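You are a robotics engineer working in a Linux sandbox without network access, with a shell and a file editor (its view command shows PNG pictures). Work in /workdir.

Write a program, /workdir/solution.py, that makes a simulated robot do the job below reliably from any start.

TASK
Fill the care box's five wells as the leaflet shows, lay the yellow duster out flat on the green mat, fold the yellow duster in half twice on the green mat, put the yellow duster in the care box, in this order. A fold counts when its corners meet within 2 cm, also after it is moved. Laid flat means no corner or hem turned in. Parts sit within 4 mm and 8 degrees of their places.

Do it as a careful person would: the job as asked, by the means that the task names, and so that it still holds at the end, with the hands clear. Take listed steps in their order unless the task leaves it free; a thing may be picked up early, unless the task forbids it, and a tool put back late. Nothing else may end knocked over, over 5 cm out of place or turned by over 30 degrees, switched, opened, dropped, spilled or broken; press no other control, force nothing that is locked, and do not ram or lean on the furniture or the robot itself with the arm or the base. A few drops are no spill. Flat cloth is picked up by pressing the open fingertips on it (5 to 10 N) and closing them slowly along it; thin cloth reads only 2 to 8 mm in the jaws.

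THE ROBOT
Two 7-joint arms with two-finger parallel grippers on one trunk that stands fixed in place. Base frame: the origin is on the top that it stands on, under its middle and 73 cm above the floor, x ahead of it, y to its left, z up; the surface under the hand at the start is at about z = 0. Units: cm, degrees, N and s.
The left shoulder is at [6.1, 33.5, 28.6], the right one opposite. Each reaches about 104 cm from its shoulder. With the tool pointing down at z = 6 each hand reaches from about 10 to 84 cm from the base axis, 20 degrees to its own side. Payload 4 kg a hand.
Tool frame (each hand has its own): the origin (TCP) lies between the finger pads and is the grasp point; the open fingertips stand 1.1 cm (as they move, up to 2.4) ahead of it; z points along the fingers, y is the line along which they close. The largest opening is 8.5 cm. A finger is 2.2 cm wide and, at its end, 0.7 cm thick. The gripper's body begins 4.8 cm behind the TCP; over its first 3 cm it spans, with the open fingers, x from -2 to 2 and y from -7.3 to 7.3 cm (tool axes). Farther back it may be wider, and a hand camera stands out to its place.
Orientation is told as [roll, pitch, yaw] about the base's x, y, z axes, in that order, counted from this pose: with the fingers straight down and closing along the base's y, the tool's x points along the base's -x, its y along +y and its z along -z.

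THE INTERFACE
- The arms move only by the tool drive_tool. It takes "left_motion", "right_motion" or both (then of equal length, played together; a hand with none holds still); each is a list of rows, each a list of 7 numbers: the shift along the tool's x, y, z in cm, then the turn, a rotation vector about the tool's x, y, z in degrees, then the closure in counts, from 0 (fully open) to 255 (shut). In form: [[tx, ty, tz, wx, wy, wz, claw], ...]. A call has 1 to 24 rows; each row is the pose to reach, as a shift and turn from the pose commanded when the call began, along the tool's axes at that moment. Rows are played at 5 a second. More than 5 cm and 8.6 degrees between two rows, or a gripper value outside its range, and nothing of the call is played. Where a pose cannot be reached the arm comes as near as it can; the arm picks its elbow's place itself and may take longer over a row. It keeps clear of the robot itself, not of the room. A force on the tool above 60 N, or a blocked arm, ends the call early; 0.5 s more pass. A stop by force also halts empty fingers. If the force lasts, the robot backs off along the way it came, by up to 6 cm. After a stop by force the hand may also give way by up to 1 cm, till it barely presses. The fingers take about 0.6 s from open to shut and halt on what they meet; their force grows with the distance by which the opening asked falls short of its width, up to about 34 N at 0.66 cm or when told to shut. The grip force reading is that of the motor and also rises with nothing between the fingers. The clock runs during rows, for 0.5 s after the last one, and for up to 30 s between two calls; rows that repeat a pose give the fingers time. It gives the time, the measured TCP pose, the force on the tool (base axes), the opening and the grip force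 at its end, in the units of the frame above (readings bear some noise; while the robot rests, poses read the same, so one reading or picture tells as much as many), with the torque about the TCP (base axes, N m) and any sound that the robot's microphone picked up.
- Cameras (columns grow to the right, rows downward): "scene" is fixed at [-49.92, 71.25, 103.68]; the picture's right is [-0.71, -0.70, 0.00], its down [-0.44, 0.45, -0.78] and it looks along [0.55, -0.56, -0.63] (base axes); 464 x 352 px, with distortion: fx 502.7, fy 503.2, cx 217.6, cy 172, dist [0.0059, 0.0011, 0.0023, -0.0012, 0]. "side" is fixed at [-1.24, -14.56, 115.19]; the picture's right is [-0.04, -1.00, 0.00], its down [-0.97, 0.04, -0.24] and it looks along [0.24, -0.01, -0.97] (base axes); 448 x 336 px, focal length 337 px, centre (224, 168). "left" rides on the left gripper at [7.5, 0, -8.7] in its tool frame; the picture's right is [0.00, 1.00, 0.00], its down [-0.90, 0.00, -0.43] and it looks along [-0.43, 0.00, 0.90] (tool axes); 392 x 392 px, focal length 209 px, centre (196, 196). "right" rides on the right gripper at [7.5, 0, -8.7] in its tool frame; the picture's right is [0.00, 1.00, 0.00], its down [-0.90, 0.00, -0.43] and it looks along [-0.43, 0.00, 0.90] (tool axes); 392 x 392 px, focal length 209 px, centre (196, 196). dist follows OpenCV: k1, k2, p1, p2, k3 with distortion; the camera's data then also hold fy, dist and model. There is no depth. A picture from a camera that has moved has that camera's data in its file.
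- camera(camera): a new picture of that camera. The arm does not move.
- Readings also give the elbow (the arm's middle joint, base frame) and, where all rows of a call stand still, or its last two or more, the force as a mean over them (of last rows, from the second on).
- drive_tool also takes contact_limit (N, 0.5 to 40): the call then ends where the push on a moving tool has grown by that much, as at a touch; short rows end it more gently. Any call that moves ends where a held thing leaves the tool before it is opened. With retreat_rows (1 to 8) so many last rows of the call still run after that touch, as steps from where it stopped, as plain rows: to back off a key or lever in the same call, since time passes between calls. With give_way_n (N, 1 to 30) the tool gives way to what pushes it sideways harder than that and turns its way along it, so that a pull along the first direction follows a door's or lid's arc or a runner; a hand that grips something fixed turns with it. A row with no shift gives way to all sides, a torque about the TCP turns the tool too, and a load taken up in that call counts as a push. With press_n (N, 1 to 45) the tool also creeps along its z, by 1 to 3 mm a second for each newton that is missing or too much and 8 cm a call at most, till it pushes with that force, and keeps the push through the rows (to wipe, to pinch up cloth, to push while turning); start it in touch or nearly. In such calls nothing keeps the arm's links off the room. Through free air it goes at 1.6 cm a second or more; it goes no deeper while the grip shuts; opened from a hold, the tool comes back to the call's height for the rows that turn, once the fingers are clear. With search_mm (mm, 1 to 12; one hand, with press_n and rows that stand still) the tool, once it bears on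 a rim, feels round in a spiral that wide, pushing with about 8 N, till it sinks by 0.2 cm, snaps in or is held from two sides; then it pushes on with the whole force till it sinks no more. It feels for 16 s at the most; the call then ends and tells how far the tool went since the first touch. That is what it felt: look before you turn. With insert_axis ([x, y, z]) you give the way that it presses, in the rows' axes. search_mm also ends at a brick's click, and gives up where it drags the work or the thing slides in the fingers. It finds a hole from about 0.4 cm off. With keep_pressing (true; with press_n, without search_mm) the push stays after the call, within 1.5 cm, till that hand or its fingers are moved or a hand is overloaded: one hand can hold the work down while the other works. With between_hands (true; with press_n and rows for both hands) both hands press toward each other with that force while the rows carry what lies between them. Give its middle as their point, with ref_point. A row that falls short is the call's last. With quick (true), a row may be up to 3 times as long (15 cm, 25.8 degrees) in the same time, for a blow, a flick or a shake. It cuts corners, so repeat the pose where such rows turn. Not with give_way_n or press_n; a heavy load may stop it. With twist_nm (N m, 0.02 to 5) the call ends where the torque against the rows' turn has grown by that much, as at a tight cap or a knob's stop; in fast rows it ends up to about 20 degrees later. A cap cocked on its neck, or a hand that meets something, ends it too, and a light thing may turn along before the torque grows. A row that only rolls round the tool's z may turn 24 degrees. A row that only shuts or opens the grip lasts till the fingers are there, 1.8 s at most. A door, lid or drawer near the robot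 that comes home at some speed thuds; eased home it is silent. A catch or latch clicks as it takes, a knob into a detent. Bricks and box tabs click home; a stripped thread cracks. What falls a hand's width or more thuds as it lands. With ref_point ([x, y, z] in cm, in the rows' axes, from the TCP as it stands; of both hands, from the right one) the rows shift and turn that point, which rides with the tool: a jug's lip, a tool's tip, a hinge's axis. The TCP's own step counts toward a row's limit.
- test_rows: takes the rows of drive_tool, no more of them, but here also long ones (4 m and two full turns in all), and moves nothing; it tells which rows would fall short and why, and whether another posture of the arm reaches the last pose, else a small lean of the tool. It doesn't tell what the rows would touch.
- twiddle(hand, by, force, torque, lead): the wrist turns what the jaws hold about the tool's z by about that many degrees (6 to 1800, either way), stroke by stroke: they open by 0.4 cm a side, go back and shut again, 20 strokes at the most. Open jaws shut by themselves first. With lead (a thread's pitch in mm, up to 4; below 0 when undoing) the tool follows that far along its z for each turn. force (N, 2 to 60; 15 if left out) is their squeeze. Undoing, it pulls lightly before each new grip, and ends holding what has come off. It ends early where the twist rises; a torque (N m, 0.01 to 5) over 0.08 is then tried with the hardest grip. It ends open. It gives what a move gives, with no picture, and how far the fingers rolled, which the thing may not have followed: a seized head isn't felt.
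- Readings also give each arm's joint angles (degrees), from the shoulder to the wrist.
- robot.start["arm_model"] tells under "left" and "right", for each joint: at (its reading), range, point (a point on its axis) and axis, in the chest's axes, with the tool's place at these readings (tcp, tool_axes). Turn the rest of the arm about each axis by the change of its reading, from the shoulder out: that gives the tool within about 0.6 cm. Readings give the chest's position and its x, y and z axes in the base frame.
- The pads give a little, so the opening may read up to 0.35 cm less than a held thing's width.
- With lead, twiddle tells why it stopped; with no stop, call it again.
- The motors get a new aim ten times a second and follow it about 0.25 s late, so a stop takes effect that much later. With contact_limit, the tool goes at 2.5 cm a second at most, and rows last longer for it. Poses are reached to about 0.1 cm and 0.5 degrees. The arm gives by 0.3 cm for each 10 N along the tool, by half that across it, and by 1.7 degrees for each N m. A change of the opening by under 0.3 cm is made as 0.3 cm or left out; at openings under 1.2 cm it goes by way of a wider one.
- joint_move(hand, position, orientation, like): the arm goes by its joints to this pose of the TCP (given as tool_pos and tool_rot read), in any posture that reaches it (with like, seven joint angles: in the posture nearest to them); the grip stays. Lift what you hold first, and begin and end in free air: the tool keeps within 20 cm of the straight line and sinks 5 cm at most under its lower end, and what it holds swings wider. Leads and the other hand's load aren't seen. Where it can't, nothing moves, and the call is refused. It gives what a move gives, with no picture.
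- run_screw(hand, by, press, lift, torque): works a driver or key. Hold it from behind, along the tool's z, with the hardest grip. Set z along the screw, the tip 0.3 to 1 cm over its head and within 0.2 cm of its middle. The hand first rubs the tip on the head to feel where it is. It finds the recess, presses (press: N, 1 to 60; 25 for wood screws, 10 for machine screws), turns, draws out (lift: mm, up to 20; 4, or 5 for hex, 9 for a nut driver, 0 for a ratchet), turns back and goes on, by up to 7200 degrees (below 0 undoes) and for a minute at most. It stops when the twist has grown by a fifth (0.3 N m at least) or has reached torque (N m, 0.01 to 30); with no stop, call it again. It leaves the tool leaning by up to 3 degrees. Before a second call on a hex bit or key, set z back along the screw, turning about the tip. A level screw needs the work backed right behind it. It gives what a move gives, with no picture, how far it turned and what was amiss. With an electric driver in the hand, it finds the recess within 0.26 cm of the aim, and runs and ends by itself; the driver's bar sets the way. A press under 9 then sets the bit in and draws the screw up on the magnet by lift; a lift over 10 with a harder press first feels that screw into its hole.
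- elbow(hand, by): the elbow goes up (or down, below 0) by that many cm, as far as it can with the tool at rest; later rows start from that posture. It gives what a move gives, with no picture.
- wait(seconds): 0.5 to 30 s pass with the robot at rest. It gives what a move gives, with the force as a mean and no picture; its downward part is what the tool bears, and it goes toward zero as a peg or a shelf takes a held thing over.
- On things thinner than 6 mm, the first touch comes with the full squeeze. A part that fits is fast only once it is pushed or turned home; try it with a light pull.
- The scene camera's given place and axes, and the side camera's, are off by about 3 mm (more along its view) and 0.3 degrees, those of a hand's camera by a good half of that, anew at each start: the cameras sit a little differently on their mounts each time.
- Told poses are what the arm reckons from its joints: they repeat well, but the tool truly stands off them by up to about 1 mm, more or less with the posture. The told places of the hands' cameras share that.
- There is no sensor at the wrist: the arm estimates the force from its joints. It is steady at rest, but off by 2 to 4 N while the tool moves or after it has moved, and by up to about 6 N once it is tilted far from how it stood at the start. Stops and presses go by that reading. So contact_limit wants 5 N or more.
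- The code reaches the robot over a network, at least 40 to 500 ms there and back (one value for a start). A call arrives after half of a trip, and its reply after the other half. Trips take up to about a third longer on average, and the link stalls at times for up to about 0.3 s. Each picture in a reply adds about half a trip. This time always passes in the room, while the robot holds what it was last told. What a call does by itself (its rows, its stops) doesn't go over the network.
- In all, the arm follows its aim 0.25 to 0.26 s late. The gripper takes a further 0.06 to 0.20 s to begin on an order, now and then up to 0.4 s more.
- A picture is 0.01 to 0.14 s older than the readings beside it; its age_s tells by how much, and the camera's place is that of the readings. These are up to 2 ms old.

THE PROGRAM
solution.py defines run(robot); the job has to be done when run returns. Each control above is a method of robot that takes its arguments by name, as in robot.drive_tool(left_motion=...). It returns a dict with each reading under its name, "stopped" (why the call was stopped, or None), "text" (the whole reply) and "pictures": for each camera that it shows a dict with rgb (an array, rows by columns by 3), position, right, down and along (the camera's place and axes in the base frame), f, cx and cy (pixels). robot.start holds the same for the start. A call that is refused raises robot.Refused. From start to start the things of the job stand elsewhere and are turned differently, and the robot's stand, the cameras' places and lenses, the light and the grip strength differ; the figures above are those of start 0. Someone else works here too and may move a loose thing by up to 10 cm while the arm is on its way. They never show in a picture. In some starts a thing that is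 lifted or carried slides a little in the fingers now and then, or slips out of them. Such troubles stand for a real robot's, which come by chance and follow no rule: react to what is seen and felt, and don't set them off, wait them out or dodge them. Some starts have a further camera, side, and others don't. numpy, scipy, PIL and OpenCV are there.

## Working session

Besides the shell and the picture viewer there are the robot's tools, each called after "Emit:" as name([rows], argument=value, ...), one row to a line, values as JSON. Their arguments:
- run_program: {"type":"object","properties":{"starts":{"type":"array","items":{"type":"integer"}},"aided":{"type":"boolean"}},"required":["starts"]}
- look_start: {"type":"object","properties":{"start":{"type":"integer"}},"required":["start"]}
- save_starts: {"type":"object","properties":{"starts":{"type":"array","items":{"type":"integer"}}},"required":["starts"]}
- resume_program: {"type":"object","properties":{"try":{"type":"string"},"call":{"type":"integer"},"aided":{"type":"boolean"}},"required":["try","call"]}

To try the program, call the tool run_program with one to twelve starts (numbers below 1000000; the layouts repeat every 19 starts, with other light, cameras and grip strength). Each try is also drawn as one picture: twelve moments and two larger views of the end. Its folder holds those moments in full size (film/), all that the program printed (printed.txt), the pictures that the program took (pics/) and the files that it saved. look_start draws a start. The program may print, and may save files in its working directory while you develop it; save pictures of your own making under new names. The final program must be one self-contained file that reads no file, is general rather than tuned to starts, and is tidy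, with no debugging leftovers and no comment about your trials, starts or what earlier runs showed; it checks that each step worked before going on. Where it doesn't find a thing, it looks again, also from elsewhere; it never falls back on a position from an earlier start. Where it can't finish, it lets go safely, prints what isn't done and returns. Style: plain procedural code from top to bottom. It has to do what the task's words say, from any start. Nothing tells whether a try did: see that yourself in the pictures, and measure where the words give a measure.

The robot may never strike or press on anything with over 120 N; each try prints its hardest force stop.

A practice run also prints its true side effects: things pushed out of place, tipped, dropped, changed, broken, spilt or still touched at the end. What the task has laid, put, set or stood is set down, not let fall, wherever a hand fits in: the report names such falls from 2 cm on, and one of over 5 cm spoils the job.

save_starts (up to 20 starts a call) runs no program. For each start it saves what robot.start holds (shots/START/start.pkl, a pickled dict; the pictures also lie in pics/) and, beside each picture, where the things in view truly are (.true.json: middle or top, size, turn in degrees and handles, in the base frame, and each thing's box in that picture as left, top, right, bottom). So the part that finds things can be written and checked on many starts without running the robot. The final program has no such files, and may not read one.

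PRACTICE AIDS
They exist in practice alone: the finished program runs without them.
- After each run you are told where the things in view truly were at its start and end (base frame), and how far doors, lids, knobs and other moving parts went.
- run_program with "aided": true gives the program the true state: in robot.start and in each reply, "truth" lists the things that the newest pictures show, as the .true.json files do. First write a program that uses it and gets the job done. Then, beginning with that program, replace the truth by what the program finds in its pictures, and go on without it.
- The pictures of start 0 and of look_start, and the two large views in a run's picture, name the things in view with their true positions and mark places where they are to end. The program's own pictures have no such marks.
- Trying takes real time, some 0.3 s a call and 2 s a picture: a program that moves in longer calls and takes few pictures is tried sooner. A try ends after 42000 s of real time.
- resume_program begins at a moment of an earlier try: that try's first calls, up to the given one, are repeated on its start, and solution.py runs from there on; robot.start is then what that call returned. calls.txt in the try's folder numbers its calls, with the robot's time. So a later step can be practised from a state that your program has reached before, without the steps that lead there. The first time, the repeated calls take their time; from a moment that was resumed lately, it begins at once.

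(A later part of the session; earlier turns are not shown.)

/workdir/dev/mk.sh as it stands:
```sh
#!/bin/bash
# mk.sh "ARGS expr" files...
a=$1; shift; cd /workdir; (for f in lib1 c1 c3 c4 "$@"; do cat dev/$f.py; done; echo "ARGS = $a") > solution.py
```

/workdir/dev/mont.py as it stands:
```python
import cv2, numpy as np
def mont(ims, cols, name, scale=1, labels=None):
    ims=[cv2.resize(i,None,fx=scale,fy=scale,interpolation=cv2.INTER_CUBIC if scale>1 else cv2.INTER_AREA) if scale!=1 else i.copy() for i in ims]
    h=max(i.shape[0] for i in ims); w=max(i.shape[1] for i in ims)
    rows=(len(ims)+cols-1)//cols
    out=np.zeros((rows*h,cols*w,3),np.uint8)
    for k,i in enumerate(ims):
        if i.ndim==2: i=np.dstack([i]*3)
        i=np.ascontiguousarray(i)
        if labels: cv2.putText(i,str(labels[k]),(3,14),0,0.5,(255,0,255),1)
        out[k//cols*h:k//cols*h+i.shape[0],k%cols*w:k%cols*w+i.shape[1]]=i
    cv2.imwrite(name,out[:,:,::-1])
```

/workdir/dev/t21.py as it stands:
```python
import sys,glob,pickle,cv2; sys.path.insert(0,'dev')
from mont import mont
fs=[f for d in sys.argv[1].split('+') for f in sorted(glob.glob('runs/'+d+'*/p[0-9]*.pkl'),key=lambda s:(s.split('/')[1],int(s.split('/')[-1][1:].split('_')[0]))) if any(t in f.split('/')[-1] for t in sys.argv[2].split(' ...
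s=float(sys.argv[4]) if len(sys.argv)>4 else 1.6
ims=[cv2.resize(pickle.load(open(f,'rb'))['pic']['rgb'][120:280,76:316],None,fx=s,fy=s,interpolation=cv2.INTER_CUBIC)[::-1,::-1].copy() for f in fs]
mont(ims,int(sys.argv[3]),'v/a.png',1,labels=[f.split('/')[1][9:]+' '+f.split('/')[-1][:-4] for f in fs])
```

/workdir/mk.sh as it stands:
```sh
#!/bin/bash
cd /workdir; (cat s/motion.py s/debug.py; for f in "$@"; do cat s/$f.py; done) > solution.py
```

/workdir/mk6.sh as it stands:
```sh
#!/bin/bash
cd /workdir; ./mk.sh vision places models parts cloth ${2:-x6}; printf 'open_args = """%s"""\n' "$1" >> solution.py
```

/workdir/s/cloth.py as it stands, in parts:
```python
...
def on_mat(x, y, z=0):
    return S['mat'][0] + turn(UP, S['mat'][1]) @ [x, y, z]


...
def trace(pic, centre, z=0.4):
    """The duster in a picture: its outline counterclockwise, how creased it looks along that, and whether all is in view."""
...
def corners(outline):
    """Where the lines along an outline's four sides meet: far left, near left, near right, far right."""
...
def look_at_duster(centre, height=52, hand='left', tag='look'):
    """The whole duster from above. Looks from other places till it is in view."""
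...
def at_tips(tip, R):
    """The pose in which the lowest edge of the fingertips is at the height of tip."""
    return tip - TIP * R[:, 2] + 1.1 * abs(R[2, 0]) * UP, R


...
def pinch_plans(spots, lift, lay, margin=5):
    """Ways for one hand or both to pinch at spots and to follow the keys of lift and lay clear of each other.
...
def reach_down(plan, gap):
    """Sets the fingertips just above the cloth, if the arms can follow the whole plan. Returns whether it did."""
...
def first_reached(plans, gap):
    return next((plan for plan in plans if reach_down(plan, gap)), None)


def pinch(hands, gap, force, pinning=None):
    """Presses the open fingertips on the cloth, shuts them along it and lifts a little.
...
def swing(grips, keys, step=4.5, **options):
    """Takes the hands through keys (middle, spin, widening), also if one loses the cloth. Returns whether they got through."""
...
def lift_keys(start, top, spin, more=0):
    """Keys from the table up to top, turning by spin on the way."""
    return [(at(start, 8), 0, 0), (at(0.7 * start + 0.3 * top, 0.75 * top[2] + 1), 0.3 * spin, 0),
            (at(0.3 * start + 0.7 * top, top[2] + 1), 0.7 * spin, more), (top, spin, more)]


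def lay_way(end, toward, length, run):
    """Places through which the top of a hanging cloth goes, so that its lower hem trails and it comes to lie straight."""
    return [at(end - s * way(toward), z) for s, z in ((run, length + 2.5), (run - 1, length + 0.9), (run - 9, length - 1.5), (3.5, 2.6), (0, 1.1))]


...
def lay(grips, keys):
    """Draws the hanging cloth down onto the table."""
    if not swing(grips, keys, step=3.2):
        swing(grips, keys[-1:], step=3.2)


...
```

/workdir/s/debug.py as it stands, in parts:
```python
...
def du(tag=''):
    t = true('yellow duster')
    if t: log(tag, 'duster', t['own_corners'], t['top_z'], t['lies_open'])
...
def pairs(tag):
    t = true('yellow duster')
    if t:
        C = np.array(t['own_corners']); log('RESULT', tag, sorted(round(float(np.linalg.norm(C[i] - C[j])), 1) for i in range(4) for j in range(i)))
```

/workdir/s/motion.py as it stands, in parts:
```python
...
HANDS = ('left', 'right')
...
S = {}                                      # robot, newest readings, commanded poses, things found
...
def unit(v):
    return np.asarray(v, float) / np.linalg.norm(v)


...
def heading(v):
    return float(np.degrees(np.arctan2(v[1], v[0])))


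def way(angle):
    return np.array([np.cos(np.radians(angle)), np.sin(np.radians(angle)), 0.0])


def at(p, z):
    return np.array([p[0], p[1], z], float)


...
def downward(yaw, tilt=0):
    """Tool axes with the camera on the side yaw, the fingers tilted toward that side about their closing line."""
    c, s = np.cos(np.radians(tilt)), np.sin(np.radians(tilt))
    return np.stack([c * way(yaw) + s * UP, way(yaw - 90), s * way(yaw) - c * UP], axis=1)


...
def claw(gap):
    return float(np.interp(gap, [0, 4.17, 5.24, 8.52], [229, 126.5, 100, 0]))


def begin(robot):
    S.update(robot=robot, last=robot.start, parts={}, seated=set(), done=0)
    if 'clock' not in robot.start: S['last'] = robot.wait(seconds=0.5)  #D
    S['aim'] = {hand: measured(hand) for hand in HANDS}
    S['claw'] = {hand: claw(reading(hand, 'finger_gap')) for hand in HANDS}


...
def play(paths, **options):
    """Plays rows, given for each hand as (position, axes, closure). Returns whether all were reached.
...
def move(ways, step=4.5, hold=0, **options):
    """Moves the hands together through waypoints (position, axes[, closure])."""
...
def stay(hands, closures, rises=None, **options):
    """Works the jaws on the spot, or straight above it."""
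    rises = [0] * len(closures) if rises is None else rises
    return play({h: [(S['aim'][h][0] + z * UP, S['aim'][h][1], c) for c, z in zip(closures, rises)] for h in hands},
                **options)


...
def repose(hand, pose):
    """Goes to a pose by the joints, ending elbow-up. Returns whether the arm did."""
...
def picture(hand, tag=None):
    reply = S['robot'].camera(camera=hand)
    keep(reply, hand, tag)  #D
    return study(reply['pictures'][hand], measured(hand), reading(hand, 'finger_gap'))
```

View /workdir/v/a.png

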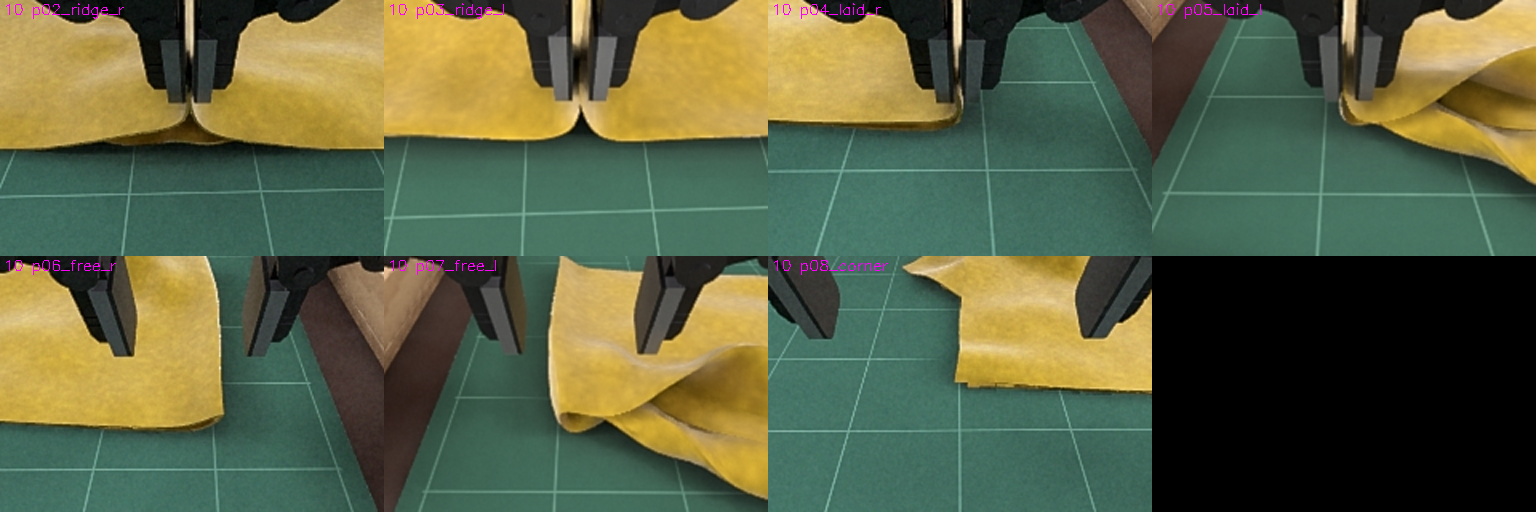

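```bash
cd /workdir; cat > s/x5.py <<'E'


def setup(robot, mat):
    begin(robot)
    S.update(mat=(at(mat, 0), 0.0), box=(at(mat, 0) + [1.5, -37, 0], 0.0), parts={}, trail=0)


def slide(outline, by, force=3):
    far_left, near_left, near_right, far_right = corners(outline)
    spots = {'left': (at(near_left + [3, -4, 0], 0.55), 0, 1), 'right': (at(near_right + [3, 4, 0], 0.55), 0, 1)}
    keys = [(at(spots['left'][0] + spots['right'][0], 16) / 2, 0, 0)]
    first_reached(pinch_plans(spots, keys, keys), 1.3)
    play({hand: [(p + s * way(0), R, claw(1.3)) for s in [0, 0, 0] + list(np.linspace(0, by, 6)) + [by]] for hand, (p, R) in S['aim'].items()}, press_n=force)
    stay(HANDS, [claw(1.3)] * 4, [1, 3, 6, 10])
    return look_at_duster(on_mat(4.6, -3), 30, tag='slid')['outline']


def fold_x(outline, gap, force, near_in=0.3, near_tilt=25, far_in=0.5, far_tilt=12, shift=0.45, more=0.2, run=28, end=1.1):
    far_left, near_left, near_right, far_right = corners(outline)
    far, near = (far_left + far_right) / 2, (near_left + near_right) / 2
    inward = unit(near - far); yaw = heading(far - near)
    left = at(far + (far_in + 1.1 * np.cos(np.radians(far_tilt))) * inward + shift * way(90), 0.5)
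    right = at(near - (near_in + 1.1 * np.cos(np.radians(near_tilt))) * inward + shift * way(90), 0.4)
    places = lay_way(on_mat(4.6, -14), -90, 15.3 - gap / 3.2, run)
    places[-1][2] = end
    middle = (left + right) / 2
    plan = dict(cost=0, poses={'left': at_tips(left, downward(yaw, -far_tilt)), 'right': at_tips(right, downward(yaw + 180, -near_tilt))},
                grips={'left': (at(left - middle, 0), yaw), 'right': (at(right - middle, 0), yaw + 180)},
                lift=lift_keys(middle, places[0], -yaw, more), lay=[(place, -yaw, more) for place in places[1:]])
    if not reach_down(plan, gap):
        p, R = plan['poses']['right']
        repose('right', (p + [-4, -20, 20], R))
        assert reach_down(plan, gap)
    picture('right', 'down_r')
    pinch(HANDS, gap, force)
    du('ridge'); picture('right', 'ridge_r'); picture('left', 'ridge_l')
    swing(plan['grips'], plan['lift'], step=3.2, hold=1)
    du('hang'); picture('right', 'hang_r')
    lay(plan['grips'], plan['lay'])
    du('laid'); picture('right', 'laid_r'); picture('left', 'laid_l')
    return plan


def look_round():
    stay(HANDS, [claw(4)] * 5, [0, 0, 0, 1, 3])
    du('free'); picture('right', 'free_r'); picture('left', 'free_l'); pairs('fold2')
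    p, R = S['aim']['right']
    move({'left': [(S['aim']['left'][0] + [0, 22, 8], S['aim']['left'][1])], 'right': [(p + [-1, 14, 0], R, 0)]}, hold=2)
    picture('right', 'corner')


def run(robot):
    setup(robot, [39.4, 33.5])
    o = trace(picture('left', 'start'), on_mat(4.6, -3))['outline']; du('start')
    exec(open_args)
    print(''.join(l.split(']', 1)[1] for l in open('log.txt') if 'LAG' not in l and 'TEST' not in l and 'area' not in l).replace('duster', '').replace(', ', ' '))
E
./mk6.sh "fold_x(slide(o,1.5),3.6,6); look_round()" x5
```

```text
(no output)
```

Emit:
resume_program(try="025_start10", call=82, aided=true)

```text
start 10: the program ran to its end; ended at 245 s after 30 calls; force stops 0; side effects: none; picture: runs/036_start10/film.png
truly, at the start (base frame, cm): oak oil bottle middle [21.7, -25.6, 5.3], turned 153.0 degrees; beeswax jar middle [1.4, 11.4, 2.4], turned 41.0 degrees; green touch-up pot middle [10.1, 10.2, 2.8], turned 60.0 degrees; blue touch-up pot middle [6.2, -9.4, 2.8], turned -155.0 degrees; cork block middle [17.7, 5.9, 3.5], turned 155.0 degrees; yellow duster middle [37.9, 67.2, 1.8], its own corners [[43.8, 71.5, 0.1], [37.8, 66.5, 0.3], [25.7, 63.7, 0.1], [36.2, 77.9, -0.3]], 31% lying open; green mat top [39.5, 33.5, 0.2], turned -90.0 degrees; care box top [44.1, -3.5, 0.8], turned -90.0 degrees; care box middle [41.0, -3.5, 1.8], turned -90.0 degrees; care leaflet middle [65.4, -9.0, 13.3], turned -90.0 degrees
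truly, at the end (base frame, cm): oak oil bottle middle [21.7, -25.6, 5.3], turned 153.0 degrees; beeswax jar middle [1.4, 11.4, 2.4], turned 41.0 degrees; green touch-up pot middle [10.1, 10.2, 2.8], turned 60.0 degrees; blue touch-up pot middle [6.2, -9.4, 2.8], turned -155.0 degrees; cork block middle [17.7, 5.9, 3.5], turned 155.0 degrees; yellow duster middle [46.0, 27.2, 0.8], its own corners [[46.5, 38.5, 0.4], [36.7, 33.3, 0.5], [36.7, 33.2, 0.3], [46.6, 38.6, 0.3]], 30% lying open; green mat top [39.5, 33.5, 0.2], turned -90.0 degrees; care box top [44.1, -3.5, 0.8], turned -90.0 degrees; care box middle [41.0, -3.5, 1.8], turned -90.0 degrees
 start  [[36.8 46.1 0.3] [36.3 46.5 0.3] [35.9 14.9 1.0] [36.5 14.8 0.3]] 1.8 0.51
 GRIPS [39.16 42.46  0.55] [38.92 18.91  0.55] cost 4 spin 0 (90 0) (90 0)
 slid  [[38.1 46.1 0.3] [37.5 46.4 0.3] [37.3 14.9 0.9] [37.9 14.8 0.3]] 1.5 0.5
 GRIPS [51.75 30.81  0.73] [38.63 31.19  0.86] cost 0 spin 2 (-2 -12) (178 -25)
 pinched [0.4 0.36] [0.4 0.2] gap 3.6 F 6
 ridge  [[38.9 45.9 0.3] [37.8 44.8 0.3] [36.8 17.4 0.8] [38.2 16.0 0.3]] 3.8 0.47
 hang  [[42.6 46.3 0.3] [35.5 48.4 4.6] [36.9 44.8 2.6] [42.7 45.4 0.3]] 18.2 0.1
 laid  [[46.8 38.3 0.5] [36.8 33.5 0.5] [36.8 33.4 0.3] [46.9 38.3 0.3]] 4.6 0.29
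 free  [[46.5 38.5 0.4] [36.7 33.3 0.5] [36.7 33.2 0.3] [46.6 38.6 0.3]] 3.7 0.3
 RESULT fold2 [0.2 0.2 11.1 11.1 11.2 11.3]
```

```bash
cd /workdir; python dev/t21.py 036 slid,down,ridge,hang,laid,free,corner 4
```

```text
(no output)
```

View /workdir/v/a.png

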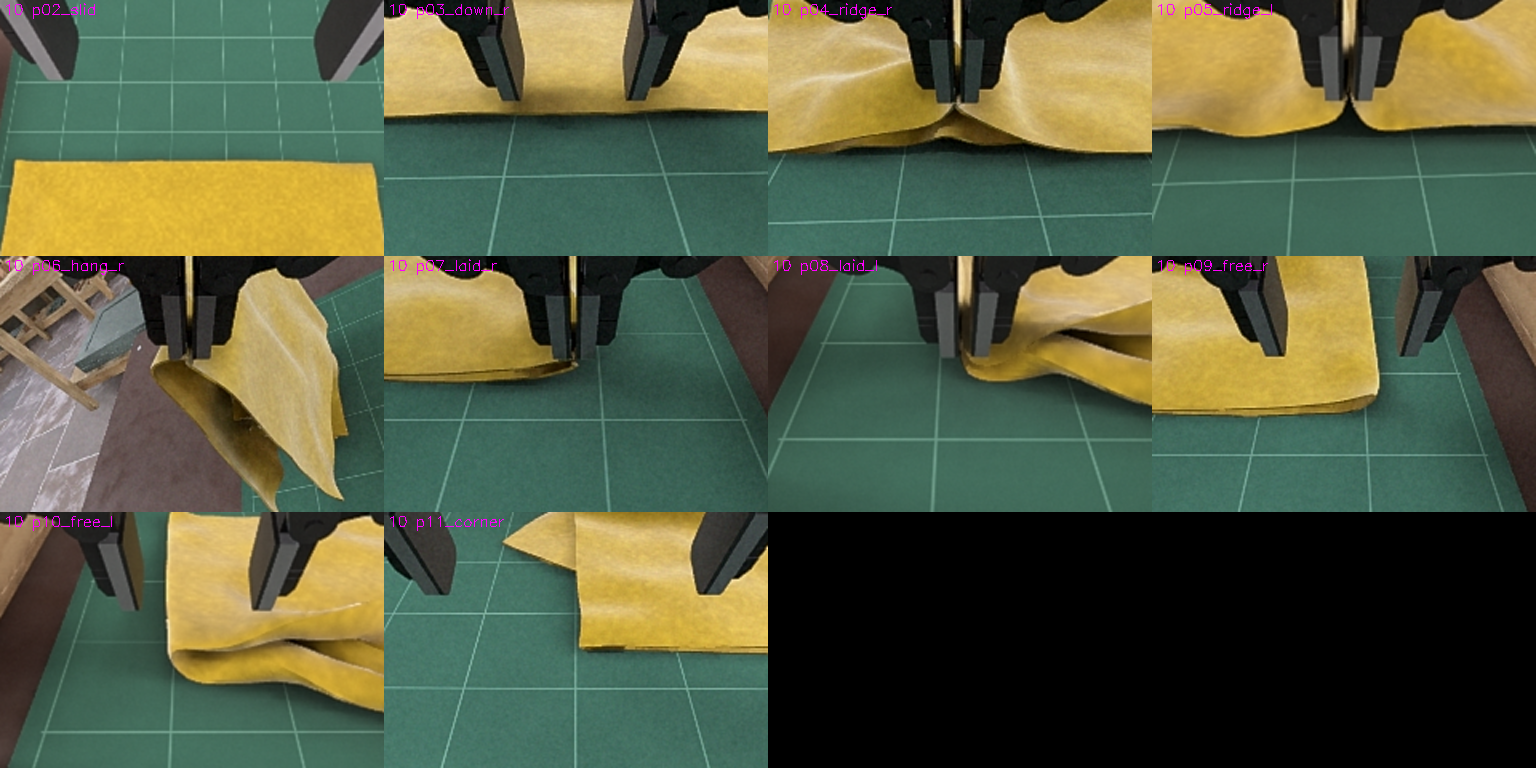

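```bash
cd /workdir && ./mk.sh vision places models parts cloth main && wc -l s/*.py solution.py && cat mk.sh mk6.sh
```

```text
   603 s/cloth.py
    33 s/debug.py
    29 s/main.py
   176 s/models.py
   307 s/motion.py
   494 s/parts.py
   109 s/places.py
    83 s/vision.py
    88 s/x1.py
     7 s/x2.py
     9 s/x3.py
    71 s/x4.py
    56 s/x5.py
    41 s/x6.py
  1834 solution.py
  3940 total
#!/bin/bash
cd /workdir; (cat s/motion.py s/debug.py; for f in "$@"; do cat s/$f.py; done) > solution.py
#!/bin/bash
cd /workdir; ./mk.sh vision places models parts cloth ${2:-x6}; printf 'open_args = """%s"""\n' "$1" >> solution.py
```

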